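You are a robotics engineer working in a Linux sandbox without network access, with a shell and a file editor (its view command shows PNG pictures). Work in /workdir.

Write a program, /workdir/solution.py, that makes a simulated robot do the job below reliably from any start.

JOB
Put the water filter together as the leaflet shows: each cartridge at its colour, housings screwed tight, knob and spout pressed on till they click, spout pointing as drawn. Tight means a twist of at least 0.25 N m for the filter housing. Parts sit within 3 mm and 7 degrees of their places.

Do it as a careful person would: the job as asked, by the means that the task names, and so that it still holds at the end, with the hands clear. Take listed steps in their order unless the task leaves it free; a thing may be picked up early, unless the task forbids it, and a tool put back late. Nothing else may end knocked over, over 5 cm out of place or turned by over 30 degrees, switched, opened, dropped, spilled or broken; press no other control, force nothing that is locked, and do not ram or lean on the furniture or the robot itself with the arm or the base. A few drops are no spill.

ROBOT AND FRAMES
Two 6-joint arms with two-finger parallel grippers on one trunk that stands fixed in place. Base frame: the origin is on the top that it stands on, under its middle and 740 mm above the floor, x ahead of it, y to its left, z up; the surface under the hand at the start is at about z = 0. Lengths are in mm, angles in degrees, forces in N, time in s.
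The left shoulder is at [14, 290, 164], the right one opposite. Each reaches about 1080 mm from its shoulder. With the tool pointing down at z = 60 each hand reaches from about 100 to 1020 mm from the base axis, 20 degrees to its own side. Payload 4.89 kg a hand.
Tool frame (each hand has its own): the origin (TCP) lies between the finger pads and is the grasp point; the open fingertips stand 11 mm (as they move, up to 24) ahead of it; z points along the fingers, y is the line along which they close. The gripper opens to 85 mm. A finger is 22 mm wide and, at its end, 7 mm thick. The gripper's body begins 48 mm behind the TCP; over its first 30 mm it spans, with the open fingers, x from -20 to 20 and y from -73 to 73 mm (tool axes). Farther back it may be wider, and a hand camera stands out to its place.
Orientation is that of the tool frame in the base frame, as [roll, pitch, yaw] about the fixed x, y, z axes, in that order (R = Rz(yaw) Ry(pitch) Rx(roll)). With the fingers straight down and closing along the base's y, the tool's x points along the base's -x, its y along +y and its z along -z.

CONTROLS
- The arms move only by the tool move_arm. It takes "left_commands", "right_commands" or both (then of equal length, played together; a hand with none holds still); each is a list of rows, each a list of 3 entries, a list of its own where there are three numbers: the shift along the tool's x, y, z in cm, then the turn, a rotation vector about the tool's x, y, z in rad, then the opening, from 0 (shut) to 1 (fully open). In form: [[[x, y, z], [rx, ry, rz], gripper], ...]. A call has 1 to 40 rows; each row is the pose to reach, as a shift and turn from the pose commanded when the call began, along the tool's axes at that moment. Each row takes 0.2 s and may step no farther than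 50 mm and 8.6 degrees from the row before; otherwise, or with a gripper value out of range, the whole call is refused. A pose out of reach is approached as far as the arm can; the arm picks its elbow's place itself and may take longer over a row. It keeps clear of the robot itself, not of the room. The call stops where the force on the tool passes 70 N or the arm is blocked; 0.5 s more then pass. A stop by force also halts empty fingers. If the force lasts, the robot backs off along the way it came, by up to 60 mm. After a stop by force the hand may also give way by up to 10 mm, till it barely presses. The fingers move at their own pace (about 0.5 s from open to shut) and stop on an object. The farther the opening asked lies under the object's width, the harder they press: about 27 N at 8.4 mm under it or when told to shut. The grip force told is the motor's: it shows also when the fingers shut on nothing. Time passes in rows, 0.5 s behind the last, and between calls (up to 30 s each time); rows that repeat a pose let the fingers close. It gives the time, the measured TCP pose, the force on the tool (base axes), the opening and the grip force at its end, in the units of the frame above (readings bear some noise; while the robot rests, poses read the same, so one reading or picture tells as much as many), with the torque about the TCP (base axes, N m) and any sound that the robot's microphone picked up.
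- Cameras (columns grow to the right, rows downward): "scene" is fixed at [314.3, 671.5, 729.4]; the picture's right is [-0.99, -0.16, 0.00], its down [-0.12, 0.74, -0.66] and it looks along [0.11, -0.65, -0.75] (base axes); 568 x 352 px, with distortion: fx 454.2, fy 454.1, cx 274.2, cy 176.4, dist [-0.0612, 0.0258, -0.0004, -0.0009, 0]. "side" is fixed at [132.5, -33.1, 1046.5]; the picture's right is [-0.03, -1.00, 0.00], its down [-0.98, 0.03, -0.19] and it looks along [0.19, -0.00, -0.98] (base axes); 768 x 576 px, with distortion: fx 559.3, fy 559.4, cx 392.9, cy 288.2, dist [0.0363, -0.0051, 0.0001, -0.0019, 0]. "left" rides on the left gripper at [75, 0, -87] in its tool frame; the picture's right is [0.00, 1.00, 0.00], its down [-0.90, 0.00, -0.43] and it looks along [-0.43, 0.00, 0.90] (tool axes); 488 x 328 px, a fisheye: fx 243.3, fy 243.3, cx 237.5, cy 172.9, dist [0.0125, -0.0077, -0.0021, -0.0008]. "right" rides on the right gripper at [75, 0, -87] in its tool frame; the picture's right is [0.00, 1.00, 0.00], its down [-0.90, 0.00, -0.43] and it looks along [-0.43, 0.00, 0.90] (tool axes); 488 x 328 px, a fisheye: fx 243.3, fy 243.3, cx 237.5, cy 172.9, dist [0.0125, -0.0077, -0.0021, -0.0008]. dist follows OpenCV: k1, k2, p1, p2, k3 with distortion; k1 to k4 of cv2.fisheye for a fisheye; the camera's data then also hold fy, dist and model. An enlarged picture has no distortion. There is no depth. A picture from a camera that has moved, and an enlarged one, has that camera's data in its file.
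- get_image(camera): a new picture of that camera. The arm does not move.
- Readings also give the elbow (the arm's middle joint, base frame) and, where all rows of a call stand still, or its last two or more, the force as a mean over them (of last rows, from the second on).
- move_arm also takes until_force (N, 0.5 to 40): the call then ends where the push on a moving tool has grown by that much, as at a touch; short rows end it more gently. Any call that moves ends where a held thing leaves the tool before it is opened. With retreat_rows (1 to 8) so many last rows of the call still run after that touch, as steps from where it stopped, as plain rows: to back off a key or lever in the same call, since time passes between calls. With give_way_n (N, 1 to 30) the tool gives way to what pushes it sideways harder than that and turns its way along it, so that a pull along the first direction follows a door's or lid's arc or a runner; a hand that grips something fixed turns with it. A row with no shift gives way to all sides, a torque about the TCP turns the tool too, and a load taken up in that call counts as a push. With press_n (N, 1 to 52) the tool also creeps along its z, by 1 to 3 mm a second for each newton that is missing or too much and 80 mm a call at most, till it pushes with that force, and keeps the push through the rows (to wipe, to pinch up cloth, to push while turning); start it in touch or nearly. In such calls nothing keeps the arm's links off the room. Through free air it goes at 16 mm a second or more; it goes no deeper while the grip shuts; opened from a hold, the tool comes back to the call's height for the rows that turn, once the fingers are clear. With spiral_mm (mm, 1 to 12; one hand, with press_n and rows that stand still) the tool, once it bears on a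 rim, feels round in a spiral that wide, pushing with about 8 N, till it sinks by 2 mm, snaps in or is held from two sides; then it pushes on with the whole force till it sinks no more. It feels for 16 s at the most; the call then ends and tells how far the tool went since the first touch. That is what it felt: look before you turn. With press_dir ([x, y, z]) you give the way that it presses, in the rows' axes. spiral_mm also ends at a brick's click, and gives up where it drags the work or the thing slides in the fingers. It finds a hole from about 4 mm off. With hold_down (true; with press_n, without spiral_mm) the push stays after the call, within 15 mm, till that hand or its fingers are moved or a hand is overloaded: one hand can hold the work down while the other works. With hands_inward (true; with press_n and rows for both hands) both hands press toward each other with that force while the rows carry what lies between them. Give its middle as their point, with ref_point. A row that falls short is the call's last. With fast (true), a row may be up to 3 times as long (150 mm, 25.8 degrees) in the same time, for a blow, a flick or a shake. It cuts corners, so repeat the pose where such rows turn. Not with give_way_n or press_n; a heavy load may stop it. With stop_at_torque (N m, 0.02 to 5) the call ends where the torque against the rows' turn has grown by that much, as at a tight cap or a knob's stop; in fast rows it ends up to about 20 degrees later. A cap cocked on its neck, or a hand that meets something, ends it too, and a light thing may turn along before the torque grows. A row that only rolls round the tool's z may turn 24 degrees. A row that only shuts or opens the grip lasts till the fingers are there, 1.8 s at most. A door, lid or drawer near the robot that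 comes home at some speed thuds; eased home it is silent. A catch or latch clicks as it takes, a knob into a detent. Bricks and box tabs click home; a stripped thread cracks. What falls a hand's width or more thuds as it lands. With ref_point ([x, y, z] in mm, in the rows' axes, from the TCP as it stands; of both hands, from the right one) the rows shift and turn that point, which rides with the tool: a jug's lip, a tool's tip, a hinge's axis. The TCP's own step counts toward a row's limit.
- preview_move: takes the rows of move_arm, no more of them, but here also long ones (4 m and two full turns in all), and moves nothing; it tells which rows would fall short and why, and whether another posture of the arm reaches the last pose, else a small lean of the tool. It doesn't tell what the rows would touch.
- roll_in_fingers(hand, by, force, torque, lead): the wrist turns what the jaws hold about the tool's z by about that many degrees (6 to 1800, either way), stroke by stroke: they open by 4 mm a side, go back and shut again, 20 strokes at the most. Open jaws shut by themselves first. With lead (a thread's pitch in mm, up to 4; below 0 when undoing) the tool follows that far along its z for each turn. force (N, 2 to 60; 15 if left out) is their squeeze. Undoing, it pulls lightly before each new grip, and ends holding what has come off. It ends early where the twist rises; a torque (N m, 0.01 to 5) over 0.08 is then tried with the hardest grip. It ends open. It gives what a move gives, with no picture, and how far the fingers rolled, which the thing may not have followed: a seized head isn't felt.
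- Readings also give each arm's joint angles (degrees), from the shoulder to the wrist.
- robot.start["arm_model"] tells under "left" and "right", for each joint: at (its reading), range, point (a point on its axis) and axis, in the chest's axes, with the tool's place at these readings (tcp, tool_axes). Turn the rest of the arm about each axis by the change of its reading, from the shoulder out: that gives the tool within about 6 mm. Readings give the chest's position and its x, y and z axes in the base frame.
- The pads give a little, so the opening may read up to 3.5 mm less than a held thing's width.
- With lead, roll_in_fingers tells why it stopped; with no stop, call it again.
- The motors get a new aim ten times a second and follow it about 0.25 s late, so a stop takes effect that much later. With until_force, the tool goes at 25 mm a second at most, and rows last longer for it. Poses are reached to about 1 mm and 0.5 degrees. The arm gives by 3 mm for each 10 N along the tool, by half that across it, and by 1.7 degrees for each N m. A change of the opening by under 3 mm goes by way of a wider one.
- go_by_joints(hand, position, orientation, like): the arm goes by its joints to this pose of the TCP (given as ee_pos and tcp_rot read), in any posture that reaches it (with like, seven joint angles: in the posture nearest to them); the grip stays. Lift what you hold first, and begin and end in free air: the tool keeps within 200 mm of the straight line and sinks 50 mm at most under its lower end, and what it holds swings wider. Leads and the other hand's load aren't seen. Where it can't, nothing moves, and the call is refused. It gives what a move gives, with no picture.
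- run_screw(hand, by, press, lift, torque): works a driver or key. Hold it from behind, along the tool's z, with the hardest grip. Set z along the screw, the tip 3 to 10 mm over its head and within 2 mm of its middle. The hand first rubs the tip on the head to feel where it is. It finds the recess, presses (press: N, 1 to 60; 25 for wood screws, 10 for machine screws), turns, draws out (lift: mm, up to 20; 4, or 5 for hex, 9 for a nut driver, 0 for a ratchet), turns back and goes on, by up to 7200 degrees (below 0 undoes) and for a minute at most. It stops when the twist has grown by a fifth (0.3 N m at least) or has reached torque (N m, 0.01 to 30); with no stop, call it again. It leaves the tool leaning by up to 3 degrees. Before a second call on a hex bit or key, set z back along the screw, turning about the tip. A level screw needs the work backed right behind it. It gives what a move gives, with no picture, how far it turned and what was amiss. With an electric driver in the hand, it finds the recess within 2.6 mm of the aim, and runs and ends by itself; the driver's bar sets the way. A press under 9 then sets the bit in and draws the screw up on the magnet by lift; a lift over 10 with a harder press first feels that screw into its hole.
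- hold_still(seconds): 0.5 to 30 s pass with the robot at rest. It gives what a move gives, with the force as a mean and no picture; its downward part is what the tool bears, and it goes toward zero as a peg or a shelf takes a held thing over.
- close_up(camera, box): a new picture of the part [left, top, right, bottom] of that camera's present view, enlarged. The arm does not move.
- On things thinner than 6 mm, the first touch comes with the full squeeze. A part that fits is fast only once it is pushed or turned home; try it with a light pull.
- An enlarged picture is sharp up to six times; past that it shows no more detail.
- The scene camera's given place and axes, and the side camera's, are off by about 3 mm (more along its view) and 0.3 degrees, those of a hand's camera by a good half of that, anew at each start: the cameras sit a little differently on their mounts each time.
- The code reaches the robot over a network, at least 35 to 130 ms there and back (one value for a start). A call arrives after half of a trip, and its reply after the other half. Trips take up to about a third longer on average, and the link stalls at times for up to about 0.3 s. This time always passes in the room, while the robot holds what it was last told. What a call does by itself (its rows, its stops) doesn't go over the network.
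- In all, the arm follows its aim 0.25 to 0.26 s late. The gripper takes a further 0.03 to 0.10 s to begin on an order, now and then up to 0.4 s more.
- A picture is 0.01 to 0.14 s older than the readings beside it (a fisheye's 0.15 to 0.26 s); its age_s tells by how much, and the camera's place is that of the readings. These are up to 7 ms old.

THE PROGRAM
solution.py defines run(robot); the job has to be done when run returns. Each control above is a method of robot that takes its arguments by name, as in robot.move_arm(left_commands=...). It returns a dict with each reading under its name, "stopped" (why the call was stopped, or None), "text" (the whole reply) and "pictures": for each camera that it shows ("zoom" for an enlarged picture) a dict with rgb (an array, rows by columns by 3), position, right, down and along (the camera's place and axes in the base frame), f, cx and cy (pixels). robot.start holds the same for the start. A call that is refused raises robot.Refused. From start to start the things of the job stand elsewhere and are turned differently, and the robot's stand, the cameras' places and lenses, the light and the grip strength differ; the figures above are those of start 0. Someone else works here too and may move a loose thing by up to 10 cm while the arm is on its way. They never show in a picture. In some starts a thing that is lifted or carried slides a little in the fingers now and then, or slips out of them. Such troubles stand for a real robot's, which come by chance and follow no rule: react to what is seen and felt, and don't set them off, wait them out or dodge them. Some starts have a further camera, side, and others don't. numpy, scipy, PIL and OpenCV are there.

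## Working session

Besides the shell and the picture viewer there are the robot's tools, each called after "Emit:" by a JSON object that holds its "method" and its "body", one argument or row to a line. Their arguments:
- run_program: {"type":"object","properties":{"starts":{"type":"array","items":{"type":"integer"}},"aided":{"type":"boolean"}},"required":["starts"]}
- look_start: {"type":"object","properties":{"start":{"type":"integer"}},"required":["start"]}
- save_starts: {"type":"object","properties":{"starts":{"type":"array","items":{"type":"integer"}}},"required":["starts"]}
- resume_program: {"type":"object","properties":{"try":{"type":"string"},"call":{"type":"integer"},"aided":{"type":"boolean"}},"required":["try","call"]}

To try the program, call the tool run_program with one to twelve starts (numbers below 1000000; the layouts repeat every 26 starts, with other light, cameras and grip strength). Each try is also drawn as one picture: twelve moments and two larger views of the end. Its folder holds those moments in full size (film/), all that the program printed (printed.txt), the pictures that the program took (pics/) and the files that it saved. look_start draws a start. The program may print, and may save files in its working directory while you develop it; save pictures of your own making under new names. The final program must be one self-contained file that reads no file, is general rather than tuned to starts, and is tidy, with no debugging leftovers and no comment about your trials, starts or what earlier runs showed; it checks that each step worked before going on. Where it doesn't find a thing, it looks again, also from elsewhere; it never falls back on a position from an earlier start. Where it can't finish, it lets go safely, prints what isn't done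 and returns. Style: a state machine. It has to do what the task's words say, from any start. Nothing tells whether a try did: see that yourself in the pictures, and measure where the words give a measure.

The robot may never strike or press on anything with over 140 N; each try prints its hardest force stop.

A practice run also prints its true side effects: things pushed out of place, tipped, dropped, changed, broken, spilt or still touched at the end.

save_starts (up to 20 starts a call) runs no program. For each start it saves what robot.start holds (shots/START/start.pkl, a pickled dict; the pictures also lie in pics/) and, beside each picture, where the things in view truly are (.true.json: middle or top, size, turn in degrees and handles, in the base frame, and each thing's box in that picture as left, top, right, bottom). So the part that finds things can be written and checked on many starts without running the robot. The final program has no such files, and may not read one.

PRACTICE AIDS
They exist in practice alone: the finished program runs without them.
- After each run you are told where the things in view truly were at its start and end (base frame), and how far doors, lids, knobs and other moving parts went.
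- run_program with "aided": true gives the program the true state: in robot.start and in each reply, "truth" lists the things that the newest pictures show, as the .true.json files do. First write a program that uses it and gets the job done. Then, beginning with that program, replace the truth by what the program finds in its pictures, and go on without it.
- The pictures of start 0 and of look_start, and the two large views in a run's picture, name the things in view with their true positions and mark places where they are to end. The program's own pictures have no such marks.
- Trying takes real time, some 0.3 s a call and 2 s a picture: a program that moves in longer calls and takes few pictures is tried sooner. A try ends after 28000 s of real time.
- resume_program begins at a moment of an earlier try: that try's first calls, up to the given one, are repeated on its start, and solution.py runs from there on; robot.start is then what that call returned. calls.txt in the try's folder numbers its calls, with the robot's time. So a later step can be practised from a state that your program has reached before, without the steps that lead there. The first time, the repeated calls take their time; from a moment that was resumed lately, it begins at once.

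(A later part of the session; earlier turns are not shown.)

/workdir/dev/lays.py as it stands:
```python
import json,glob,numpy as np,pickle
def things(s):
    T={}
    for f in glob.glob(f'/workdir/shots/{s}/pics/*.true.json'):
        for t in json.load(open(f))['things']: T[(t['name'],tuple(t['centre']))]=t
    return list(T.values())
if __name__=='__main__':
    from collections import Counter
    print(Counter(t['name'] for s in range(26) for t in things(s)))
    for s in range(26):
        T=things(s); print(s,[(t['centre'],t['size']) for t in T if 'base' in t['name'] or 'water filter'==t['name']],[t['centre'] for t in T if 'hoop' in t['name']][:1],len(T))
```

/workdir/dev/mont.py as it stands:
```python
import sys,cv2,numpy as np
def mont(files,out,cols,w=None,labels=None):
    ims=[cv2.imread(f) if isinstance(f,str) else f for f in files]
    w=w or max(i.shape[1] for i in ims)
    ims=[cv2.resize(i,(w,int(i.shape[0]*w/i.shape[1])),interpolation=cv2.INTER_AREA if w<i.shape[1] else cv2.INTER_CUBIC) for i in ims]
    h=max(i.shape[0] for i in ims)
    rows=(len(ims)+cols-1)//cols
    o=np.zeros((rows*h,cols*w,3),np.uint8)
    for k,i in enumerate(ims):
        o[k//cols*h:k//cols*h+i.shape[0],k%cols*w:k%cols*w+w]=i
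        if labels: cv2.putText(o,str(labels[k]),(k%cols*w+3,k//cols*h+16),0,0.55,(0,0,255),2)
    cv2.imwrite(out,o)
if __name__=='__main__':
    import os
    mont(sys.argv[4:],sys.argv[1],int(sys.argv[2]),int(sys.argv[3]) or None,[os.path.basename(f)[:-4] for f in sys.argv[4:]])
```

```bash
cd /workdir && cat src/f_arm.py src/g_plan.py
```

```text
# ---------------------------------------------------------------------------------------------
# Moving the arms
# ---------------------------------------------------------------------------------------------

ROW_TIME, ROW_SHIFT, ROW_TURN, MOST_ROWS = 0.2, 44, 8, 40
PARKS = [vec(pan, -20, 60, 40, 90, 0) for pan in (45, 0, -45)]
TRAVEL_ROOM = vec(18, 28, 12, 20)   # to the things, the arm itself, the mast and the other arm
WORK_ROOM = vec(2, 18, 0, 10)
COMPLIANCE = vec(0.15, 0.15, 0.3)   # mm for each N


class Setback(Exception):
    """A step did not go as it should."""


class Rig:
    """The robot, its latest readings, what it has heard, and the scene around it."""

    def __init__(self, robot):
        self.robot, self.reply = robot, robot.start
        self.sounds = []
        self.scene = Scene()
        self.arms = [Arm(self, side) for side in ("left", "right")]

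    def call(self, control, **arguments):
        reply = getattr(self.robot, control)(**arguments)
        if "left_ee_pos" in reply:
            self.reply = reply
        for heard in re.findall(r"^heard: (.*)", reply["text"], re.MULTILINE):
            self.sounds += re.findall(r"snap|click|pop", heard)
        return reply


class Arm:
    def __init__(self, rig, side):
        self.rig, self.side = rig, side
        self.kinematics = Kinematics(side, rig.reply["arm_model"][side]["point"][0])
        self.aim, self.opening = self.pose, FULL_GAP    # as commanded
        self.load = None    # the held thing, with its pose in the tool frame
        self.mount, self.cast, self.is_calibrated = CAMERA, None, False
        picture = rig.reply["pictures"].get(side) or rig.call("get_image", camera=side)["pictures"][side]
        self.camera_offset = tool_of(picture).p - self.pose.p

    def reading(self, name):
        return np.array(self.rig.reply[f"{self.side}_{name}"], float)

    @property
    def other(self):
        return next(arm for arm in self.rig.arms if arm is not self)

    @property
    def pose(self):
        return Pose(self.reading("ee_pos"), Rotation.from_euler("xyz", self.reading("tcp_rot"), True).as_matrix())

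    @property
    def joints(self):
        return self.kinematics.joints(self.pose)

    @property
    def gap(self):
        return float(self.reading("finger_gap"))

    @property
    def held(self):
        """The load where it is in the room, as a list of one thing or none."""
        return [Thing(self.load.kind, self.pose @ self.load.pose)] if self.load else []

    def look(self, box=None):
        """A picture from the hand camera, or an enlarged part of it."""
        if box:
            picture = self.rig.call("close_up", camera=self.side, box=box)["pictures"]["zoom"]
        else:
            picture = self.rig.call("get_image", camera=self.side)["pictures"][self.side]
        spheres = [np.c_[centres[0], radii] for arm in self.rig.arms
                   for centres, radii in arm.spheres(arm.joints).values()]
        view = View(picture, tool_of(picture).shifted(-self.camera_offset), self.mount, np.concatenate(spheres), self.cast)
        self.cast = view.cast
        return view

    def closer(self, view, part, solids=slice(None)):
        """A picture that is good enough to measure a part in: chrome needs an enlarged one."""
        if part.kind.colour != "chrome":
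            return view
        pixels = view.project(part.pose(np.concatenate([solid.hull for solid in part.kind.solids[solids]])))
        middle, half = (pixels.min(axis=0) + pixels.max(axis=0)) / 2, np.ptp(pixels, axis=0).max() / 2 + 25
        middle = np.clip(middle, 40, view.size - 40)
        return self.look(np.clip([middle - half, middle + half], 0, view.size).round().astype(int).ravel().tolist())

    def find_load(self, view):
        """See how the held part sits in the fingers, where it may have slid or swung; tell whether it shows."""
        load, down = self.load, -self.pose.R[2]
        step = min(np.degrees(6 / norm(load.pose.p)), 8)
        swings = sorted(np.r_[-np.arange(step, 18, step), np.arange(0, 18, step)], key=abs)
        guesses = [Pose(slide * down, turn(Y, swing)) @ load.pose for slide in (0, 6, 12, 18, 26) for swing in swings]
        view = self.closer(view, self.held[0], slice(3))
        found = best_fit([view], load.kind, guesses, (2, 0.5, 2, 0.5, 2, 0), 5, held=True)
        if found.support > 0.3:
            load.pose = found.pose
        return found.support > 0.3

    def spheres(self, qs, gap=None, load=None):
        hand = hand_spheres(self.gap if gap is None else gap)
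        if load:
            hand = np.r_[hand, np.c_[load.skin, np.zeros(len(load.skin))]]
        return self.kinematics.spheres(qs, hand)

    def room(self, qs, gap=None, load=None, ignore=(), other=None):
        """For rows of joint angles: the distances that TRAVEL_ROOM lists."""
        links = self.spheres(qs, gap, load)
        centres, radii = (np.concatenate(items, axis=axis) for items, axis in zip(zip(*links.values()), (1, 0)))
        moving = slice(len(links["shoulder"][1]), None)
        distances = [thing.distance(centres[:, moving]) for thing in self.rig.scene.things if thing not in ignore]
        to_things = (np.min([centres[:, moving, 2] + WORK_ROOM[0], *distances], axis=0) - radii[moving]).min(axis=1)
        to_itself = np.min([sphere_gap(links[a], links[b]) for a in ("hand", "wrist")
                            for b in ("shoulder", "upper arm")], axis=0)
        to_mast = np.min([(solid.distance(centres) - radii).min(axis=1) for solid in MAST], axis=0)
        others = self.other.spheres(self.other.joints if other is None else other).values()
        to_other = np.min([sphere_gap((centres, radii), group) for group in others], axis=0)
        return np.stack([to_things, to_itself, to_mast, to_other], axis=1)

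    def rows(self, poses):
        rows, twist = [], np.zeros(3)
        for step in (self.aim.inverse() @ pose for pose in poses):
            short = turn_vector(step.R)
            twist = min((short + laps * 2 * np.pi * unit(short) for laps in (0, -1, 1)), key=lambda v: norm(v - twist))
            rows.append([(step.p / 10).tolist(), twist.tolist(), self.opening / FULL_GAP])
        return {f"{self.side}_commands": rows}

    def track(self, expected=None):
        """Keep up with the commanded pose, from which rows count and which the readings show only roughly."""
        felt = self.pose.shifted(-self.reading("ft_force") * COMPLIANCE)
        if expected is None or norm(felt.p - expected.p) > 8:
            self.aim = felt
        else:
            self.aim = between(expected, felt, 0.3 / max(norm(felt.p - expected.p) / 1.5, 1))

    def play(self, poses, **options):
        """Run one call of rows through the poses."""
        reply = self.rig.call("move_arm", **self.rows(poses), **options)
        fell_short = "out of reach" in reply["text"]
        self.track(None if fell_short or reply["stopped"] or "press_n" in options else poses[-1])
        if self.load and (self.gap < self.load.kind.width - 5 or "left the tool" in reply["text"]):
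            name, self.load = self.load.kind.name, None
            self.rig.scene.upset = True
            raise Setback(f"the {name} slipped out of the fingers")
        if fell_short or reply["stopped"] and not options:
            raise Setback(f"the {self.side} arm did not get to its goal: {reply['stopped'] or 'out of reach'}")
        return reply

    def glide(self, goal, speed=150, rest=0, **options):
        """Move in a straight line, then stand still for some rows."""
        count = max(norm(goal.p - self.aim.p) / (speed * ROW_TIME), turn_angle(self.aim.R.T @ goal.R) / ROW_TURN, 1)
        shares = np.linspace(0, 1, min(int(np.ceil(count)), MOST_ROWS - rest) + 1)[1:]
        return self.play([between(self.aim, goal, share) for share in shares] + rest * [goal], **options)

    def set_fingers(self, opening):
        self.opening = float(np.clip(opening, 0, FULL_GAP))
        return self.play([self.aim])

    def feel_to(self, goal, speed, force):
        """Move slowly in a straight line; tell whether the tool met something on the way."""
        return bool(self.glide(goal, speed, until_force=force)["stopped"])

    def press(self, force, **options):
        """Push straight down."""
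        self.play(8 * [self.aim], press_n=force, press_dir=(-self.aim.R[2]).tolist(), **options)

    def relax(self):
        """Give way until the tool no longer pushes on anything."""
        if norm(self.reading("ft_force")) > 4:
            self.glide(self.pose)

    def line(self, a, b):
        """Rows of joint angles that lead from a to b in steps that the arm accepts."""
        qs = np.linspace(a, b, 31)
        tcp, axes = self.kinematics.chain(qs)[3:]
        twists = Rotation.from_matrix(axes[:-1].transpose(0, 2, 1) @ axes[1:]).magnitude()
        effort = np.max([norm(np.diff(tcp, axis=0)) / ROW_SHIFT, np.degrees(twists) / ROW_TURN,
                         np.abs(np.diff(qs, axis=0)).max(axis=1) / (1.5 * ROW_TURN)], axis=0)
        spent = np.r_[0, np.cumsum(effort + 1e-6)]
        shares = np.interp(np.linspace(0, spent[-1], int(np.ceil(spent[-1])) + 1), spent, np.linspace(0, 1, 31))
        return a + shares[1:, None] * (b - a)

    def is_clear(self, qs, gap):
        """Whether a path keeps its distance; it may be as close as its ends are, near these."""
        qs = np.r_[qs[:1], np.stack([(qs[:-1] + qs[1:]) / 2, qs[1:]], axis=1).reshape(-1, 6)]
        room = self.room(qs, gap, self.load)
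        way = np.r_[0, np.cumsum(norm(np.diff(self.kinematics.chain(qs)[3], axis=0)))][:, None]
        near_ends = np.minimum(room[0] + 0.06 * way, room[-1] + 0.06 * (way[-1] - way)) - 1.5
        return np.all(room >= np.minimum(TRAVEL_ROOM, near_ends))

    def routes(self, target):
        """Clear paths to these joint angles, the shortest first."""
        kinematics, start = self.kinematics, self.joints
        gap = max(self.gap, self.opening)

        def above(q):
            raised = [kinematics.reach(kinematics.poses(q)[0].raised(height)) for height in (50, 120, 220)]
            return [[]] + [[q] for q in raised if q is not None]

        def through(stops):
            stops = [start, *stops, target]
            return np.concatenate([[start]] + [self.line(a, b) for a, b in zip(stops, stops[1:])])

        rises, drops = above(start), above(target)
        detours = [np.r_[pan, lift, elbow, lift + elbow, 90, (start[5] + target[5]) / 2]
                   for pan in (start[0], (start[0] + target[0]) / 2, target[0], 10)
                   for lift, elbow in ((-20, 100), (10, 65), (-20, 60))]
        for middles in ([[]], [[q] for q in detours]):
            paths = [through(rise + middle + drop) for rise, middle, drop in product(rises, middles, drops)]
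            yield from (path for path in sorted(paths, key=len) if self.is_clear(path, gap))

    def accepts(self, poses):
        """Whether the robot itself finds these poses within its reach."""
        picked = np.unique(np.linspace(0, len(poses) - 1, MOST_ROWS).round().astype(int))
        try:
            reply = self.rig.call("preview_move", **self.rows([poses[i] for i in picked]))
        except self.rig.robot.Refused:
            return False
        return "fall short" not in reply["text"]

    def travel(self, goal, then=()):
        """Go round all that is in the way to a pose, if the poses in `then` can be reached from it."""
        target = self.kinematics.reach(goal)
        if target is None:
            return False
        for path in islice(self.routes(target), 3):
            poses = self.kinematics.poses(path[1:])
            if self.accepts(poses + list(then)):
                self.follow(poses)
                return True
        return False

    def follow(self, poses):
        while poses:
            count = len(list(takewhile(lambda pose: turn_angle(self.aim.R.T @ pose.R) < 165, poses[:MOST_ROWS - 2])))
            leg, poses = poses[:count], poses[count:]
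            self.play([between(self.aim, leg[0], 0.5)] + leg + leg[-1:])

    def is_parked(self):
        return any(np.abs(self.joints - park).max() < 5 for park in PARKS)

    def park(self):
        if not self.is_parked() and not any(self.travel(pose) for pose in self.kinematics.poses(PARKS)):
            raise Setback(f"the {self.side} arm finds no way to its resting place")


# ---------------------------------------------------------------------------------------------
# Choosing a grasp
# ---------------------------------------------------------------------------------------------

HOVER = 60          # the tool looks from this far above its work
FINGER_PLAY = 18    # by this much the fingers open wider than a part
SQUEEZE = 9


@dataclass
class Grasp:
    arm: Arm
    part: Thing
    hold: Pose      # the tool in the part's frame
    cost: float

    @property
    def tool(self):
        return self.part.pose @ self.hold


def slant(tool):
    return 180 - tool.tilt


def holds(kind, lean):
    """The ways to hold a part with the tool leaning by this much, each from the deepest to the shallowest."""
    for yaw in range(0, 360, 180 if kind is SPOUT else 15):
        for sign in {1, -1} if lean else {1}:
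            tool = tool_pose(kind.pinch, yaw, sign * lean)
            yield [tool @ Pose((0, 0, share * kind.depth - fingertip(kind.width))) for share in (1, 0.75, 0.5, 0.33)]


def effort(arm, tool, kind, part=None):
    """How awkward it is to work at a tool pose and above it; infinite where it can't be done."""
    qs = [arm.kinematics.reach(tool.raised(height)) for height in (0, HOVER / 3, HOVER)]
    if any(q is None for q in qs):
        return np.inf
    spare = np.concatenate([arm.room(qs, kind.width + play, ignore=[part], other=PARKS[0]) - WORK_ROOM
                            for play in (0, FINGER_PLAY)])
    if spare.min() < 0:
        return np.inf
    cramped = np.maximum(14 - spare.min(axis=1), 0).mean()
    return slant(tool) + 2 * cramped + 0.1 * max(abs(qs[0][5]) - 120, 0)


def placings(arm, kind, hold, seat, part=None):
    """The part's poses on its seat that this hold allows, each with its cost, the best first."""
    hand = hand_spheres(kind.width)
    lift = 3.5 - min((hold(hand[:, :3])[:, 2] - hand[:, 3]).min(), 0)
    found = []
    for yaw in range(0, 360, 360 if kind is SPOUT else 15):
        pose = seat @ upright((0, 0, 0), yaw)
        tool = (pose @ hold).raised(lift)
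        view_across = tool.R[:, 0] @ seat.R[:, 1]
        found.append((effort(arm, tool, kind, part) + 8 * (1 - abs(view_across)) + 4 * view_across, pose))
    return sorted((item for item in found if item[0] < np.inf), key=lambda item: item[0])


def grasps(rig, parts, seat, leans):
    """Grasps on these parts from which they can be put on the seat, the best first."""
    for lean in leans:
        found = []
        for arm, part in product(rig.arms, parts):
            kind, placing_costs = part.kind, {}
            for depths in holds(kind, lean):
                tool = part.pose @ depths[0]
                if slant(tool) > 62 or abs(tool.R[2, 1]) > 0.2 or arm.kinematics.reach(tool) is None:
                    continue
                costs = (effort(arm, part.pose @ hold, kind, part) + 10 * i for i, hold in enumerate(depths))
                cost, hold = next(((cost, hold) for cost, hold in zip(costs, depths) if cost < np.inf), (np.inf, None))
                if hold is None:
                    continue
                alike = np.sign(hold.R[0, 0].round(2) if kind is SPOUT else 0), np.sign(hold.R[2, 0].round(2))
                if alike not in placing_costs:
                    options = placings(arm, kind, hold, seat, part)
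                    placing_costs[alike] = options[0][0] if options else np.inf
                turning = np.abs(arm.kinematics.joints(tool) - arm.joints).max()
                cost += placing_costs[alike] + 0.03 * turning + 6 * (not arm.other.is_parked())
                cost += 0.01 * norm(tool.p - seat.p) + 0.03 * norm(tool.p - arm.kinematics.base)
                if kind is SPOUT and hold.R[0, 0] > 0:
                    cost += 25  # the gooseneck would hide the plug from the camera
                if cost < np.inf:
                    found.append(Grasp(arm, part, hold, cost))
        yield from sorted(found, key=lambda grasp: grasp.cost)[:8]
```

```bash
cd /workdir && cat src/h_job.py
```

```text
# ---------------------------------------------------------------------------------------------
# The job
# ---------------------------------------------------------------------------------------------

# From where the table is searched: which hand, its place, its yaw and its lean.
OUTLOOKS = [(0, (385, 240, 430), 0, -15), (1, (385, -140, 430), 0, -15),
            (0, (250, 150, 400), 0, -20), (1, (270, -200, 400), 0, -20),
            (0, (430, 260, 350), 0, 0), (1, (430, -160, 350), 0, 0),
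            (0, (350, 80, 400), -90, -10), (1, (350, -20, 400), 90, -10)]
# From where a camera's mount is measured, over the base; the last place faces the labels.
MOUNT_VIEWS = [((-40, 0, 175), 0), ((40, 0, 175), 180), ((0, -100, 190), 90)]
MOUNT_ZOOM = [158, 40, 318, 200]
PITCH, TIGHT = 3, 0.4
MOST_SETBACKS = 8


class State(Enum):
    SURVEY = auto()
    CALIBRATE = auto()
    CHOOSE = auto()
    AIM = auto()
    GRASP = auto()
    CARRY = auto()
    ALIGN = auto()
    INSERT = auto()
    SCREW = auto()
    CLICK = auto()
    RELEASE = auto()
    CHECK = auto()
    RECOVER = auto()
    FINISH = auto()
    END = auto()


@dataclass(eq=False)
class Step:
    kind: Kind
    spot: tuple
    setbacks: int = 0
    first_sound: int = 0        # the sounds from this one on belong to the step
    is_tight: bool = False


class Job:
    """The state machine. Each state is a method that returns the next state or raises a Setback."""

    def __init__(self, robot):
        self.rig = Rig(robot)
        self.scene = self.rig.scene
        self.steps = self.leaflet_steps(CARTRIDGES)
        self.arm, self.grip = self.rig.arms[0], None

    @staticmethod
    def leaflet_steps(cartridges):
        return ([Step(SEAL, neck) for neck in NECKS] + [Step(*pair) for pair in zip(cartridges, NECKS)]
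                + [Step(HOUSING, neck) for neck in NECKS] + [Step(KNOB, STEM), Step(SPOUT, SOCKET)])

    def run(self):
        state = State.SURVEY
        while state is not State.END:
            try:
                state = getattr(self, state.name.lower())()
            except (Setback, self.rig.robot.Refused) as trouble:
                print(f"{state.name.lower()}: {trouble}")
                if state is State.FINISH:
                    break
                self.step.setbacks += 1
                state = State.RECOVER
            if state is not State.END and self.steps and self.step.setbacks > MOST_SETBACKS:
                state = State.FINISH
        for step in self.steps:
            print(f"Not done: the {step.kind.name} at {step.spot} on the base.")
        if not self.steps:
            print("The water filter is assembled.")

    @property
    def step(self):
        return self.steps[0]

    @property
    def seat(self):
        return self.scene.base.pose @ Pose((*self.step.spot, self.step.kind.seat))

    @property
    def foot(self):
        """The height of the held part's foot."""
        return self.arm.held[0].pose.p[2]

    @property
    def passing_height(self):
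        """At which the part's foot is safely above all that stands on its seat."""
        return 16 + max(solid.hull[:, 2].max() for solid in self.scene.base.kind.solids
                        if norm(solid.pose.p[:2] - self.step.spot) < 5)

    @property
    def has_clicked(self):
        sounds = self.rig.sounds[self.step.first_sound:]
        return bool(sounds) and sounds[-1] != "pop"

    def over_seat(self, height):
        """The tool pose that has the held part upright over its seat, with its foot at this height."""
        held = self.arm.held[0].pose
        axes = self.seat.R if self.step.kind is SPOUT else turn_onto(held.axis, UP) @ held.R
        return Pose((*self.seat.p[:2], height), axes) @ self.arm.load.pose.inverse()

    def is_on_seat(self, part):
        return part.kind is self.step.kind and norm((part.pose.p - self.seat.p)[:2]) < 4 and part.pose.tilt < 7

    def is_home(self, part):
        error = part.pose.p - self.seat.p
        if part.kind is SPOUT and abs(wrap(heading(part.pose.R[:, 0]) - heading(self.seat.R[:, 0]))) > 6:
            return False
        is_fast = {HOUSING: self.step.is_tight, KNOB: self.has_clicked, SPOUT: self.has_clicked}.get(part.kind, True)
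        return self.is_on_seat(part) and error[2] < 4.5 and is_fast

    def find_on_seat(self, views):
        """Whether the pictures show the step's part on its seat, at any height; if so, the scene learns of it."""
        kind = self.step.kind
        self.scene.loose = [part for part in self.scene.loose if not self.is_on_seat(part)]
        guesses = [self.seat.raised(rise) for rise in np.arange(0, kind.entry - kind.seat + 3, 4)]
        best = max((best_fit([view], kind, guesses, (1, 1, 2, 1, 1, 3 * (kind is SPOUT)), 4, self.scene.things)
                    for view in views), key=lambda found: found.evidence)
        part = Thing(kind, best.pose)
        if best.support < 0.25 or not self.is_on_seat(part):
            return False
        self.scene.loose.append(part)
        return True

    # -- the states --

    def survey(self):
        """Look over the table, from more and more places, until all that is needed has been seen."""
        scene, views = self.scene, []
        needed = [step.kind for step in self.steps[bool(self.arm.load):]]
        for index, (hand, point, yaw, lean) in enumerate(OUTLOOKS):
            arm = self.rig.arms[hand]
            arm.other.park()
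            if arm.load or not arm.travel(tool_pose(point, yaw, lean)):
                continue
            views.append(arm.look())
            if index == 0 or not scene.find_base(views):
                continue
            scene.find_leaflet(views)
            scene.find_supports(views)
            scene.follow(views)
            if arm.is_calibrated and not self.arm.load:
                self.find_on_seat(views)
            if scene.complete(views, needed) and scene.leaflet:
                break
        if not scene.leaflet:
            raise Setback("the base and its leaflet are not to be seen")
        if not all(arm.is_calibrated for arm in self.rig.arms):
            return State.CALIBRATE
        return State.CARRY if self.arm.load else State.CHOOSE

    def calibrate(self):
        """Measure how each camera sits on its hand, with the base as the gauge, and read the labels."""
        scene = self.scene
        for arm in sorted(self.rig.arms, key=Arm.is_parked):
            if arm.is_calibrated:
                continue
            arm.other.park()
            views = []
            for point, yaw in MOUNT_VIEWS:
                tool = scene.base.pose @ tool_pose(point, yaw)
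                if any(arm.travel(tool.raised(height)) for height in (0, 50)):
                    views += [arm.look(MOUNT_ZOOM), arm.look()]
            if len(views) < 4 or not scene.find_base(views[-1:]):
                raise Setback(f"the {arm.side} camera gets no good view of the base")
            found = fit(views, scene.base, (3, 3, 0, 0, 0, 1), 8, scene.loose, mount_spread=(2, 2, 2, 0.2, 0.2, 0.2))
            if found.support < 0.45:
                raise Setback(f"the {arm.side} camera's pictures of the base don't agree")
            scene.base.pose, arm.mount, views[-1].mount, arm.is_calibrated = found.pose, found.mount, found.mount, True
            self.steps = self.leaflet_steps(scene.read_labels(views[-1]))
            scene.follow(views[-1:])
        return State.CHOOSE

    def choose(self):
        """Pick a part for the step, an arm and a grasp, and go to above it."""
        kind = self.step.kind
        parts = self.scene.parts(kind)
        seated = [part for part in parts if self.is_on_seat(part)]
        if seated and self.is_home(seated[0]):
            self.scene.mount(seated[0], self.steps.pop(0).spot)
            if self.steps:
                self.step.first_sound = len(self.rig.sounds)
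            return State.CHOOSE if self.steps else State.FINISH
        if not parts:
            self.scene.mirages.clear()
            raise Setback(f"no {kind.name} is to be seen")
        options = [(seated, (0,))] if seated else [
            ([part for part in parts if not part.is_lying], (0, 15, 30, 45)),
            ([part for part in parts if part.is_lying], (45, 60, 30))]
        for candidates, leans in options:
            for self.grip in grasps(self.rig, candidates, self.seat, leans):
                self.arm = self.grip.arm
                self.arm.other.park()
                self.arm.opening = min(kind.width + FINGER_PLAY, FULL_GAP)
                if self.arm.travel(self.grip.tool.raised(HOVER), then=[self.grip.tool]):
                    return State.AIM
        raise Setback(f"no hand can reach the {kind.name}")

    def aim(self):
        """Look at the part from close by, and find its place exactly."""
        scene, part = self.scene, self.grip.part
        views, expected = [self.arm.look()], part.pose
        if part.kind is SEAL:
            scene.board = scene.find_stand(views, BOARD, scene.board) or scene.board
        if part.kind is SPOUT:
            scene.holder = scene.find_stand(views, HOLDER, scene.holder) or scene.holder
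        scene.follow(views)
        if norm(part.pose.p - expected.p) > 15 or turn_angle(part.pose.R.T @ expected.R) > 10:
            self.step.setbacks += 0.25
            return State.CHOOSE
        yaws = (0, -5, 5, -10, 10) if part.kind is SPOUT else (0,)
        if part.kind is SPOUT and scene.holder.distance(part.pose.p[None])[0] < 0:
            part.pose = Pose(scene.holder.pose.p + SPOUT_IN_HOLDER * UP, part.pose.R)
        found = best_fit([self.arm.closer(views[0], part)], part.kind,
                         [part.pose @ upright((0, 0, 0), yaw) for yaw in yaws],
                         (1.5, 1.5, 0, 0, 0, 3) if part.kind is SPOUT else (4, 4, 0, 0, 0, 6 * part.is_lying),
                         4 if part.kind is SPOUT else 8, scene.others(part))
        score = scene.score(views, Thing(part.kind, found.pose), scene.others(part))
        if found.support < 0.25 or (score or 1) < part.kind.least_score:
            scene.loose.remove(part)
            scene.mirages.append(part)
            raise Setback(f"the {part.kind.name} is not where it was seen")
        part.pose = found.pose
        return State.GRASP

    def grasp(self):
        arm, part, tool = self.arm, self.grip.part, self.grip.tool
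        arm.glide(tool.raised(HOVER * 0.8), speed=80)
        if arm.feel_to(tool, speed=25, force=4):
            raise Setback(f"the fingers met something on their way to the {part.kind.name}")
        arm.set_fingers(part.kind.width - SQUEEZE)
        self.scene.loose.remove(part)
        if abs(arm.gap - part.kind.width) > 4:
            self.scene.upset = True
            raise Setback(f"the fingers did not close on the {part.kind.name}")
        held = arm.pose.inverse() @ part.pose
        arm.load = Thing(part.kind, held.shifted(-held(part.kind.pinch)[1] * Y))
        if self.is_on_seat(part) and self.foot < part.kind.entry and part.kind in (HOUSING, KNOB, SPOUT):
            return State.SCREW if part.kind is HOUSING else State.CLICK
        arm.glide(arm.aim.raised(HOVER * 0.8), speed=60)
        return State.CARRY

    def carry(self):
        arm, hold = self.arm, self.arm.load.pose.inverse()
        arm.other.park()
        for _, pose in placings(arm, self.step.kind, hold, self.seat)[:6]:
            tool = pose @ hold
            if arm.travel(tool.raised(self.passing_height - pose.p[2]), then=[tool]):
                return State.ALIGN
        raise Setback(f"there is no way to the seat of the {self.step.kind.name}")

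    def align(self):
        """See the held part and the base in one picture, and bring the part over its seat."""
        arm = self.arm
        for _ in range(4):
            view = arm.look()
            if not arm.find_load(view):
                raise Setback(f"the {self.step.kind.name} is not to be made out in the fingers")
            if not self.scene.find_base([view], arm.held):
                raise Setback("the base is not where it was")
            goal = self.over_seat(self.passing_height)
            off = norm((goal.p - arm.pose.p)[:2]) + turn_angle(goal.R.T @ arm.pose.R)
            if off > 25:
                self.step.setbacks += 0.25
                return State.CARRY
            if off < 3:
                break
            arm.glide(goal, speed=60)
        return State.INSERT

    def insert(self):
        arm, kind = self.arm, self.step.kind
        arm.glide(self.over_seat(self.passing_height - 6), speed=60)
        if kind is HOUSING and arm.feel_to(self.over_seat(kind.entry + 10), speed=25, force=3):
            raise Setback("the housing does not pass over the cartridge")
        if kind is SEAL:
            arm.feel_to(self.over_seat(kind.entry + 6), speed=25, force=3)
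        arm.feel_to(self.over_seat(kind.seat - 4), speed=10, force=3)
        if kind is HOUSING:
            is_coaxial = arm.load.pose.tilt > 178.5 and norm(arm.load.pose(kind.pinch)[:2]) < 1.5
            return State.SCREW if is_coaxial else State.RELEASE
        if self.foot > kind.entry - 6:
            arm.press(max(kind.push, 8), spiral_mm=4)
        if self.foot > kind.entry - 6:
            raise Setback(f"the {kind.name} does not find its seat")
        return State.CLICK if kind in (KNOB, SPOUT) else State.RELEASE

    def screw(self):
        arm = self.arm
        arm.press(HOUSING.push)
        arm.relax()
        arm.load = None
        for _ in range(3):
            reply = self.rig.call("roll_in_fingers", hand=arm.side, by=1500, force=20, torque=TIGHT, lead=PITCH)
            if reply["stopped"]:
                break
        arm.opening = arm.gap
        arm.track()
        self.step.is_tight = "torque asked for" in reply["text"]
        return State.RELEASE

    def click(self):
        for share in (1, 1.3):
            if not self.has_clicked:
                self.arm.press(share * self.step.kind.push)
        return State.RELEASE

    def release(self):
        arm = self.arm
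        arm.relax()
        arm.load = None
        arm.set_fingers(self.step.kind.width + FINGER_PLAY)
        arm.glide(arm.aim.raised(HOVER), speed=80, rest=1)
        return State.CHECK

    def check(self):
        views = [self.arm.look()]
        if not self.scene.find_base(views):
            raise Setback("the base is not where it was")
        if not self.find_on_seat([self.arm.closer(views[0], Thing(self.step.kind, self.seat))]):
            raise Setback(f"the {self.step.kind.name} is not to be seen on its seat")
        if not self.is_home(self.scene.loose[-1]):
            self.step.setbacks += 1
        return State.CHOOSE

    def recover(self):
        """Draw the hand clear, with its load if it still has it, and look afresh."""
        arm = self.arm
        if not arm.load and arm.opening < arm.gap + 3 and arm.gap < self.step.kind.width + 5:
            arm.set_fingers(self.step.kind.width + FINGER_PLAY)
        if arm.pose.p[2] < 260:
            arm.glide(arm.aim.raised(HOVER), speed=60)
        if arm.load and self.step.setbacks % 3:
            return State.CARRY
        return State.SURVEY

    def finish(self):
        """Put back what is still held, and take the hands clear."""
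        arm = self.arm
        if arm.load:
            tool = self.grip.part.pose @ arm.load.pose.inverse()
            arm.travel(tool.raised(HOVER))
            arm.feel_to(arm.aim.raised(-HOVER - 10), speed=15, force=3)
            arm.load = None
            arm.set_fingers(arm.gap + FINGER_PLAY)
            arm.glide(arm.aim.raised(HOVER), speed=60)
        arm.park()
        arm.other.park()
        return State.END


def run(robot):
    Job(robot).run()
```

```bash
cd /workdir && cat src/b_kin.py dev/debug.py dev/vw.py dev/x_spout.py dev/ed.py; ls runs | tail -15
```

```text
# ---------------------------------------------------------------------------------------------
# The robot's shape
# ---------------------------------------------------------------------------------------------

SHOULDER_Z, UPPER_ARM, FOREARM, WRIST_SIDE, WRIST_LINK, TOOL_LENGTH = 164, 425, 392, 134, 100, 242
JOINT_LOW = vec(-168, -93, 8, -64, 22, -171)
JOINT_HIGH = vec(168, 110, 162, 271, 158, 171)
FULL_GAP = 85
CAMERA = Pose((75, 0, -87), turn(Y, -25.55) @ turn(UP, 90))
MAST = [post(0, 46, 50), Solid(Pose((-28, 0, 96)), (102, 28, 15)), rod((-7, 0, 50), (-195, 0, 930), 22)]
ARM_FEET = [post(0, 100, 80, at=(60, y)) for y in (420, -420)]


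def fingertip(gap):
    """How far the fingertips stand ahead of the TCP."""
    return np.sqrt(57.2 ** 2 - (gap / 2 - 5) ** 2) - 32.6


def hand_spheres(gap):
    """The gripper and its camera as rows of x, y, z and radius, in the tool frame."""
    half, tip = gap / 2, fingertip(gap)
    finger = [(x, half + 3.5, tip - 3.5, 3.5) for x in (-8, 0, 8)]
    finger += [(x, half + 5, tip - 12, 5.5) for x in (-6, 6)]
    finger += [(x, half + 7, tip - back, 7.5) for x in (-4.5, 4.5) for back in (22, 33)]
    finger += [(x, half + out, tip - 50, 12) for x in (-6, 6) for out in (8, 22)]
    finger += [(x, 39 + half / 2, tip - 68, 15) for x in (-5, 5)]
    finger += [(x, 22 + half / 2, tip - 66, 15) for x in (-7, 7)]
    finger += [(x, 54 + half / 8, tip - 88, 16) for x in (-5, 5)]
    finger += [(0, 12, -70, 23), (0, 32, -72, 23), (0, 28, -92, 23)]
    body = [(0, 0, z, 41) for z in (-125, -155, -185)]
    body += [(-42, 0, -100, 23), (55, 0, -112, 14), (82, 0, -97, 24)]
    return np.array(finger + [(x, -y, z, r) for x, y, z, r in finger] + body)


class Kinematics:
    """One arm's joints and links. The left arm is the mirror image of the right one."""

    def __init__(self, side, base):
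        self.mirror = vec(1, 1 if side == "right" else -1, 1)
        self.base = vec(base[0], base[1], 0)

    def joints(self, pose):
        """The elbow-up joint angles for a tool pose, or None where it is out of reach."""
        R = pose.R * np.outer(self.mirror, self.mirror)
        wrist = self.mirror * (pose.p - self.base) - TOOL_LENGTH * R[:, 2]
        radius = np.hypot(wrist[0], wrist[1])
        if radius <= WRIST_SIDE:
            return None
        pan = np.arctan2(wrist[1], wrist[0]) - np.arcsin(WRIST_SIDE / radius)
        out, side = vec(np.cos(pan), np.sin(pan), 0), vec(-np.sin(pan), np.cos(pan), 0)
        link = unit(np.cross(R[:, 2], side))
        ahead, above = (wrist - WRIST_LINK * link) @ out, wrist[2] - WRIST_LINK * link[2] - SHOULDER_Z
        cosine = (ahead ** 2 + above ** 2 - UPPER_ARM ** 2 - FOREARM ** 2) / (2 * UPPER_ARM * FOREARM)
        if abs(cosine) > 1:
            return None
        elbow = np.arccos(cosine)
        lift = np.arctan2(ahead, above) - np.arctan2(FOREARM * np.sin(elbow), UPPER_ARM + FOREARM * cosine)
        roll = np.arctan2(R[:, 2] @ np.cross(R[:, 0], link), -link @ R[:, 0])
        return np.degrees([pan, lift, elbow, lift + elbow + np.arctan2(link[2], link @ out),
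                           np.arccos(R[:, 2] @ side), roll])

    def reach(self, pose):
        """Like joints, but also None where a joint would be near its end."""
        q = self.joints(pose)
        return q if q is not None and np.all((q > JOINT_LOW) & (q < JOINT_HIGH)) else None

    def chain(self, qs):
        """For rows of joint angles: the axes and joints of the arm, and the tool's place and axes."""
        pan, lift, elbow, pitch, swing, roll = np.radians(np.atleast_2d(qs)).T[:, :, None]
        out, side = np.cos(pan) * X + np.sin(pan) * Y, np.cos(pan) * Y - np.sin(pan) * X
        bend, slope = lift + elbow, pitch - lift - elbow
        joint2 = SHOULDER_Z * UP + 0 * out
        joint3 = joint2 + UPPER_ARM * (np.sin(lift) * out + np.cos(lift) * UP)
        joint4 = joint3 + FOREARM * (np.sin(bend) * out + np.cos(bend) * UP)
        link = np.cos(slope) * out + np.sin(slope) * UP
        z = np.cos(swing) * side + np.sin(swing) * np.cross(side, link)
        x = -np.cos(roll) * link - np.sin(roll) * np.cross(z, link)
        m = self.mirror
        side, link, x, z = m * side, m * link, m * x, m * z
        joints = [self.base + m * joint for joint in (joint2, joint3, joint4)]
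        tcp = joints[2] + WRIST_SIDE * side + WRIST_LINK * link + TOOL_LENGTH * z
        return side, link, joints, tcp, np.stack([x, np.cross(z, x), z], axis=-1)

    def poses(self, qs):
        return [Pose(p, R) for p, R in zip(*self.chain(qs)[3:])]

    def spheres(self, qs, hand):
        """Centres and radii of spheres that fill the arm's groups of links, for rows of joint angles."""
        side, link, (shoulder, elbow, wrist), tcp, R = self.chain(qs)
        corner = wrist + WRIST_SIDE * side

        def row(a, b, radius, count):
            return [(a + (b - a) * t, radius) for t in np.linspace(0, 1, count)]

        def group(items):
            return np.stack([c for c, _ in items], axis=1), np.array([r for _, r in items], float)

        return {
            "shoulder": group([(shoulder - 160 * UP, 80)] + row(shoulder - 110 * UP, shoulder + 10 * UP, 66, 4)
                              + row(shoulder + 50 * side, shoulder + 158 * side, 60, 4)),
            "upper arm": group(row(shoulder + 138 * side, elbow + 138 * side, 52, 11)
                               + row(elbow + 27 * side, elbow + 147 * side, 58, 4)),
            "forearm": group(row(elbow + 7 * side, wrist + 7 * side, 42, 11)
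                             + row(wrist - 13 * side, wrist + 70 * side, 42, 3)),
            "wrist": group(row(corner - 10 * link, corner + 60 * link, 42, 3)
                           + row(tcp - 262 * R[..., 2], tcp - 215 * R[..., 2], 42, 2)),
            "hand": (tcp[:, None] + np.einsum("nij,kj->nki", R, hand[:, :3]), hand[:, 3]),
        }


def sphere_gap(a, b):
    """The least distance between two groups of spheres, for each row of joint angles."""
    (ca, ra), (cb, rb) = a, b
    squares = (ca ** 2).sum(-1)[:, :, None] + (cb ** 2).sum(-1)[:, None] - 2 * ca @ cb.transpose(0, 2, 1)
    return (np.sqrt(np.maximum(squares, 0)) - ra[:, None] - rb).min(axis=(1, 2))




import pickle as _pickle, time as _time, traceback as _tb
np.set_printoptions(precision=1, suppress=True, linewidth=200)
_LOG = open('log.txt', 'w'); _VIEWS = []; _S = dict(t0=_time.time(), job=None, state='', n=0, truth=[])
_PEND = []
def _log(*a):
    if _PEND: print(*max(_PEND, key=lambda p: p[1])[2], '(%d)' % len(_PEND), file=_LOG); _PEND.clear()
    if a: print(*a, file=_LOG, flush=True)
_STD = ('time_s', 'left_', 'right_', 'chest ', 'left joints', 'right joints')
_call = Rig.call
def _dcall(self, control, **kw):
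    _S['n'] += 1
    try: r = _call(self, control, **kw)
    except self.robot.Refused as e:
        _log('   #%d REFUSED' % _S['n'], control, str(e)[:200]); raise
    if r.get('truth'): _S['truth'] = r['truth']
    ex = ' | '.join(l for l in r['text'].split('\n') if not l.startswith(_STD)).replace("the force on the tool changed by as much as was asked; the commanded pose now lies on the row's line, as far along as the tool got", 'touch')
    opts = {k: v for k, v in kw.items() if not k.endswith('commands') and k != 'press_dir'}
    if control in ('move_arm', 'roll_in_fingers', 'hold_still'):
        k = kw.get('hand') or ('left' if 'left_commands' in kw else 'right')
        _log('   #%d %s%d' % (_S['n'], k[0], len(kw.get(k + '_commands', ''))), opts or '', r[k + '_ee_pos'], r[k + '_tcp_rot'], 'F', r[k + '_ft_force'], 'Mz', r[k + '_moment'][2], 'gap', r[k + '_finger_gap'], ex[:400])
    elif control == 'preview_move' and 'every row' not in r['text']: _log('   #%d preview' % _S['n'], ex[:300])
    return r
Rig.call = _dcall
_look = Arm.look
def _dlook(self, box=None):
    _S['truth'] = []
    v = _look(self, box); J = _S['job']; v.index = len(_VIEWS)
    ser = lambda t: (t.kind.name, t.pose.p.copy(), t.pose.R.copy())
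    _VIEWS.append(dict(state=_S['state'], side=self.side, call=_S['n'], done=11 - len(J.steps), rgb=v.rgb.astype(np.uint8), truth=_S['truth'],
        view={k: (x.p, x.R) if isinstance(x, Pose) else x for k, x in v.__dict__.items() if k not in ('rgb', 'light', 'shades')},
        things=[ser(t) for t in J.scene.things], load=self.load and ser(self.load), fits=[]))
    _log('   #%d look %d' % (_S['n'], v.index))
    return v
Arm.look = _dlook
def _note(v, kind, guess, f, held, extra=''):
    P = v.tool @ f.pose if held else f.pose
    _VIEWS[v.index]['fits'].append((kind.name, P.p, P.R, f.support, held))
    key = {'yellow': 'sediment', 'black': 'carbon', 'green': 'mineral'}.get(kind.name.split()[0], kind.name)
    mid = P((27.5, 0, 81) if kind is SPOUT else (0, 8.5, 32) if key == 'base' else (0, 0, kind.height / 2))
    tr = [t for t in _VIEWS[v.index]['truth'] if t['name'].replace('cartridge', '').strip().endswith(key)]
    t = min(tr, key=lambda t: norm(mid - t['centre']), default=None)
    if _S['state'] != 'survey' or f.support > .3 and kind.width:
        if _PEND and _PEND[0][0] != (kind.name, extra[:1]): _log()
        _PEND.append(((kind.name, extra[:1]), f.support, ('     fit v%d %s%s sup %.2f ev %.0f at %s moved %s turned %.1f' % (v.index, kind.name, ' HELD' * held, f.support, f.evidence, P.p, f.pose.p - guess.p, turn_angle(f.pose.R @ guess.R.T)),
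         'err %s tilt %.1f/%s' % (mid - t['centre'], P.tilt, t['tilt']) if t else '', extra)))
_fit, _best_fit = fit, best_fit
def fit(views, thing, spread, reach, others=(), held=False, **kw):
    f = _fit(views, thing, spread, reach, others, held, **kw)
    if not _S.get('quiet'): _note(views[-1], thing.kind, thing.pose, f, held, 'mount %s' % (CAMERA.inverse() @ f.mount).p if kw else '')
    return f
def best_fit(views, kind, guesses, spread, reach, others=(), held=False):
    _S['quiet'] = True; f = _best_fit(views, kind, guesses, spread, reach, others, held); _S['quiet'] = False
    _note(views[-1], kind, guesses[0], f, held); return f
def _wrap(name):
    inner = getattr(Job, name)
    def state(self):
        _S['state'] = name
        _log('%s %s t=%.0f real=%.0f #%d' % (name.upper(), '[%d %s sb%s]' % (11 - len(self.steps), self.step.kind.name, self.step.setbacks) if self.steps else '', self.rig.reply['time_s'], _time.time() - _S['t0'], _S['n']))
        try: out = inner(self)
        except Exception as e:
            _log('!!!', name, type(e).__name__, e); raise
        if name == 'survey': _log('     scene', '; '.join('%s%s %s' % (t.kind.name[:9], ' LYING' * int(t.is_lying), t.pose.p.round()) for t in self.scene.things[1:]))
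        if name == 'choose' and out is State.AIM: _log('     grasp', self.arm.side, 'slant %.0f cost %.0f' % (slant(self.grip.tool), self.grip.cost), self.grip.tool.p)
        return out
    setattr(Job, name, state)
for _s in State:
    if _s is not State.END: _wrap(_s.name.lower())
def run(robot):
    J = _S['job'] = Job(robot)
    try:
        if '_setup' in globals(): _setup(J)
        J.run()
    except Exception: _log(_tb.format_exc()); print(_tb.format_exc()[-600:])
    finally:
        _pickle.dump(_VIEWS, open('views.pkl', 'wb')); print('t', J.rig.reply['time_s'], 'real', round(_time.time() - _S['t0']), 'calls', _S['n'])
from ds import *
load_src(globals()); G=globals()
KINDS={k.name:k for k in [BASE,LEAFLET,BOARD,HOLDER,SEAL,*CARTRIDGES,HOUSING,KNOB,SPOUT,SURROUNDINGS,UNSEEN]}
_c={}
def views(run):
    if run not in _c: _c[run]=pickle.load(open(glob.glob(f'/workdir/runs/{run}*/views.pkl' if '_' not in run else f'/workdir/runs/{run}/views.pkl')[0],'rb'))
    return _c[run]
def th(t): return Thing(KINDS[t[0]],Pose(t[1],t[2]))
def getview(e):
    v=View.__new__(View); v.__dict__.update({k:Pose(*x) if k in('tool','mount') else x for k,x in e['view'].items()})
    v.rgb=e['rgb'].astype(np.float32); v.light=np.log(cv2.GaussianBlur(v.rgb,(0,0),0.6)+4); v.shades={}
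    return v
def scene(e):
    S=Scene()
    for t in map(th,e['things']):
        if t.kind.width: S.loose.append(t)
        else: setattr(S,{BASE:'base',LEAFLET:'leaflet',BOARD:'board',HOLDER:'holder'}.get(t.kind,'bounds'),t)
    for st in Job.leaflet_steps(CARTRIDGES)[:e['done']]:
        p=Thing(st.kind,Pose()); S.loose.append(p); S.mount(p,st.spot)
    return S
if __name__=='__main__':
    ims=[];lab=[]
    for a in sys.argv[3:]:
        run,i=a.split(':'); e=views(run)[int(i)]; v=getview(e); best={}
        for f in e['fits']:
            if f[3]>=best.get(f[0],(0,0,0,-1))[3]: best[f[0]]=f
        ims.append(draw(G,v,[th(f) for f in best.values()] if not i.startswith('+') else [])); lab.append(f"{a} {e['state']}")
    mont(ims,'/tmp/m.png',int(sys.argv[1]),int(sys.argv[2]),lab)


def _setup(J):
    Job.leaflet_steps = staticmethod(lambda c: [Step(SPOUT, SOCKET)])
    J.steps = J.leaflet_steps(0)
    aim, carry, align, check = Job.aim, Job.carry, Job.align, Job.check
    def aim2(s): _S['state'] = 'x'; s.arm.look([137, 100, 337, 300]); return aim(s)
    def carry2(s):
        _S['state'] = 'x'; s.arm.look([197, 85, 277, 165]); return carry(s)
    def align2(s):
        _S['state'] = 'x'; s.arm.look([197, 85, 277, 165]); a = s.arm.aim
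        s.arm.glide(a.shifted(s.seat.R[:, 0] * 70), rest=1); s.arm.look([197, 85, 277, 165]); s.arm.look(); s.arm.glide(a, rest=1)
        s.arm.find_load = lambda view: True
        return align(s)
    def check2(s): _S['state'] = 'x'; s.arm.look([137, 80, 337, 280]); return check(s)
    Job.aim, Job.carry, Job.align, Job.check = aim2, carry2, align2, check2
import glob
def _f(k): return glob.glob(f'/workdir/src/{k}_*.py')[0] if len(k)==1 else k
def sub(k,a,b,n=1):
    f=_f(k); s=open(f).read(); assert s.count(a)==n,(f,a,s.count(a)); open(f,'w').write(s.replace(a,b))
def span(k,a,b,new):
    """replace from a up to (not including) b"""
    f=_f(k); s=open(f).read(); assert s.count(a)==1,(f,a,s.count(a)); i=s.index(a); j=s.index(b,i+1) if b else len(s); open(f,'w').write(s[:i]+new+s[j:])
018_start5
018_start6
018_start7
019_start0
019_start10
019_start11
019_start12
019_start13
019_start14
019_start3
019_start5
019_start6
019_start7
019_start8
019_start9
```

```bash
cd /workdir && cat dev/ds.py; export OMP_NUM_THREADS=1; for s in 6 8 11; do echo "== $s"; grep -n -A14 "CHOOSE \[9 knob sb0\]" runs/019_start$s/log.txt | cut -c1-220 | head -24; done
```

```text
import pickle,glob,sys,re,numpy as np,cv2,json
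sys.path.insert(0,'/workdir/dev')
from mont import mont
from lays import things
np.set_printoptions(precision=2,suppress=True,linewidth=180)
def load_src(g):
    for f in sorted(glob.glob('/workdir/src/*.py')): exec(compile(open(f).read(),f,'exec'),g)
def logs(pat='01[23]'):
    for f in sorted(glob.glob(f'/workdir/runs/{pat}_start*/log.pkl')):
        yield int(re.search(r'start(\d+)',f).group(1)),pickle.load(open(f,'rb'))['log']
def basexy(s):
    T=things(s%26); b=[t['centre'] for t in T if 'base' in t['name']]
    if b: return np.array([b[0][0]-8.5,b[0][1],0])
    h=max([t['centre'] for t in T if 'tall plate' in t['name']]); return np.array([h[0]-93-8.5,h[1]+610,0])
def mkview(g,e,cast=None,mount=None):
    d=e['reply']; S=[]
    for k in('left','right'):
        K=g['Kinematics'](k,(60,420 if k=='left' else -420))
        T=g['Pose'](d[k+'_ee_pos'],g['Rotation'].from_euler('xyz',d[k+'_tcp_rot'],degrees=True).as_matrix())
        if k==e['side']:
            p=e['pic']; T=g['Pose'](p['position'],g['Rotation'].from_matrix(np.array([p['right'],p['down'],p['along']]).T).as_matrix())@g['CAMERA'].inverse()
        for c,r in K.spheres(K.joints(T),g['hand_spheres'](d[k+'_finger_gap'])).values(): S.append(np.c_[c[0],r])
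    return g['View'](e['pic'],g['tool_of'](e['pic']),mount or g['CAMERA'],np.concatenate(S),cast)
def draw(g,v,ths,z=2,blind=True,others=()):
    im=cv2.resize(v.rgb.astype(np.uint8)[...,::-1],None,fx=z,fy=z,interpolation=cv2.INTER_CUBIC)
    if blind:
        cs,_=cv2.findContours(cv2.resize(v.blind,None,fx=z,fy=z,interpolation=cv2.INTER_NEAREST),cv2.RETR_LIST,cv2.CHAIN_APPROX_NONE); cv2.drawContours(im,cs,-1,(255,255,0),1)
    for t in ths:
        if t.kind.colour is None:
            for so in t.kind.solids: cv2.polylines(im,[np.round((v.silhouette(so,t.pose)+.5)*z-.5).astype(np.int32)],True,(255,0,255),1)
        for col,P,px,n in g['visible_outline'](v,t.kind,v.pose.inverse()@t.pose,others,3):
            for u in px: cv2.circle(im,tuple(np.round(((u+.5)*z-.5)*16).astype(int)),12,(255,0,255),-1,cv2.LINE_AA,4)
    return im
def truth_things(g,s):
    K={'sediment cartridge':g['CARTRIDGES'][0],'carbon cartridge':g['CARTRIDGES'][1],'mineral cartridge':g['CARTRIDGES'][2],'filter housing':g['HOUSING'],'filter tap knob':g['KNOB'],'filter seal':g['SEAL']}
    Thing,upright,Pose=g['Thing'],g['upright'],g['Pose']; out=[Thing(g['BASE'],upright(basexy(s)+[.5,0,0],-90))]; T=things(s%26)
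    for t in T:
        c=np.array(t['centre'])
        if t['name'] in K: out.append(Thing(K[t['name']],upright([c[0],c[1],t['foot_top_z'][0]])))
        if t['name']=='water filter leaflet': out.append(Thing(g['LEAFLET'],upright(c*[1,1,0],t['yaw'])@Pose((0,-96,0))))
        if t['name']=='filter spout':
            P=upright([c[0],c[1],20],t['yaw'])@Pose((-28.3,0,0)); out+=[Thing(g['SPOUT'],P),Thing(g['HOLDER'],upright(P.p*[1,1,0],t['yaw']-25))]
    S=[t for t in T if t['name']=='filter seal']
    out.append(Thing(g['BOARD'],upright(np.mean([t['centre'] for t in S],0)*[1,1,0],S[0]['yaw'])))
    return out
== 6
409:CHOOSE [9 knob sb0] t=610 real=908 #286
410-   #288 r8  [171.2, -24.9, 90.8] [179.9, 0.1, -149.7] F [0.6, 0.3, -0.4] Mz 0.03 gap 44.2 
411-     grasp right slant 0 cost 19 [170.1 -22.4  30. ]
412-AIM [9 knob sb0] t=614 real=911 #288
413-   #289 look 44
414-CHOOSE [9 knob sb0.25] t=614 real=913 #289
415-   #291 r5  [85.1, 18.9, 90.5] [-179.9, -14.9, -164.9] F [0.4, -0.1, 0.2] Mz 0.01 gap 44.2 
416-     grasp right slant 15 cost 70 [85.3 19.6 29.5]
417-AIM [9 knob sb0.25] t=618 real=921 #291
418-   #292 look 45
419-     fit v45 knob sup 0.00 ev 0 at [81.5 18.6  0. ] moved [0. 0. 0.] turned 0.0 err [-88.5  39.6   0. ] tilt 0.0/0  (1)
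420-!!! aim Setback the knob is not where it was seen
421-RECOVER [9 knob sb1.25] t=618 real=923 #292
422-   #293 r5  [84.9, 19.6, 149.8] [-179.9, -14.9, -164.9] F [-1.1, 0.6, 0.5] Mz 0.02 gap 44.2 
423-SURVEY [9 knob sb1.25] t=620 real=924 #293
== 8
329:CHOOSE [9 knob sb0] t=569 real=902 #204
330-   #206 r8  [228.8, -38.6, 90.2] [180.0, 0.2, -135.3] F [-0.5, 0.3, 0.2] Mz 0.03 gap 44.6 
331-     grasp right slant 0 cost 20 [229.2 -36.9  30. ]
332-AIM [9 knob sb0] t=573 real=905 #206
333-   #207 look 44
334-CHOOSE [9 knob sb0.25] t=573 real=907 #207
335-!!! choose Setback no hand can reach the knob
336-RECOVER [9 knob sb1.25] t=573 real=916 #207
337-   #208 r5  [228.2, -36.7, 150.5] [180.0, 0.2, -135.3] F [0.1, 0.3, 0.0] Mz 0.02 gap 44.6 
338-SURVEY [9 knob sb1.25] t=580 real=920 #208
339-   #210 r15  [109.9, -179.5, 622.4] [179.9, -0.1, -134.8] F [-0.3, 0.9, -0.8] Mz -0.01 gap 44.6 
340-   #212 l11  [384.1, 240.0, 430.5] [-179.8, -15.3, 179.6] F [1.2, -0.6, 0.6] Mz -0.01 gap 73.9 
341-   #213 look 45
342-   #215 l11  [109.5, 178.6, 621.4] [179.9, 0.0, 135.0] F [0.3, -0.7, 0.5] Mz 0.03 gap 73.9 
343-   #217 r10  [386.1, -140.0, 429.5] [-179.9, -15.1, 180.0] F [-0.5, -1.5, 0.5] Mz -0.01 gap 44.6 
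== 11
331:CHOOSE [9 knob sb0] t=554 real=852 #204
332-   #206 r9  [259.0, -49.8, 90.6] [179.8, 0.0, -104.7] F [-0.5, 0.3, -0.3] Mz -0.03 gap 44.4 
333-     grasp right slant 0 cost 20 [259.2 -48.   30. ]
334-AIM [9 knob sb0] t=557 real=855 #206
335-   #207 look 43
336-     fit v43 knob sup 0.40 ev 12 at [256.6 -56.2   0. ] moved [-2.6 -8.3  0. ] turned 0.0 err [ 0.6 -1.2  0. ] tilt 0.0/0  (1)
337-!!! aim Setback the knob is not where it was seen
338-RECOVER [9 knob sb1] t=557 real=857 #207
339-   #208 r6  [259.7, -48.5, 150.0] [179.8, 0.0, -104.7] F [-0.4, -0.2, -0.7] Mz 0.0 gap 44.4 
340-SURVEY [9 knob sb1] t=559 real=858 #208
341-   #210 r15  [111.1, -179.4, 621.4] [-179.8, 0.3, -134.9] F [-0.2, 0.5, 0.1] Mz 0.0 gap 44.0 
342-   #212 l11  [384.1, 240.8, 429.3] [-179.9, -15.2, -179.8] F [0.2, 0.4, 0.7] Mz -0.01 gap 73.1 
343-   #213 look 44
344-   #215 l11  [111.9, 179.6, 621.8] [-180.0, 0.0, 135.0] F [-0.6, -0.3, 0.0] Mz 0.01 gap 73.1 
345-   #217 r10  [385.0, -140.1, 430.0] [-179.7, -15.1, 179.9] F [0.6, 0.0, 0.0] Mz 0.0 gap 44.2 
```

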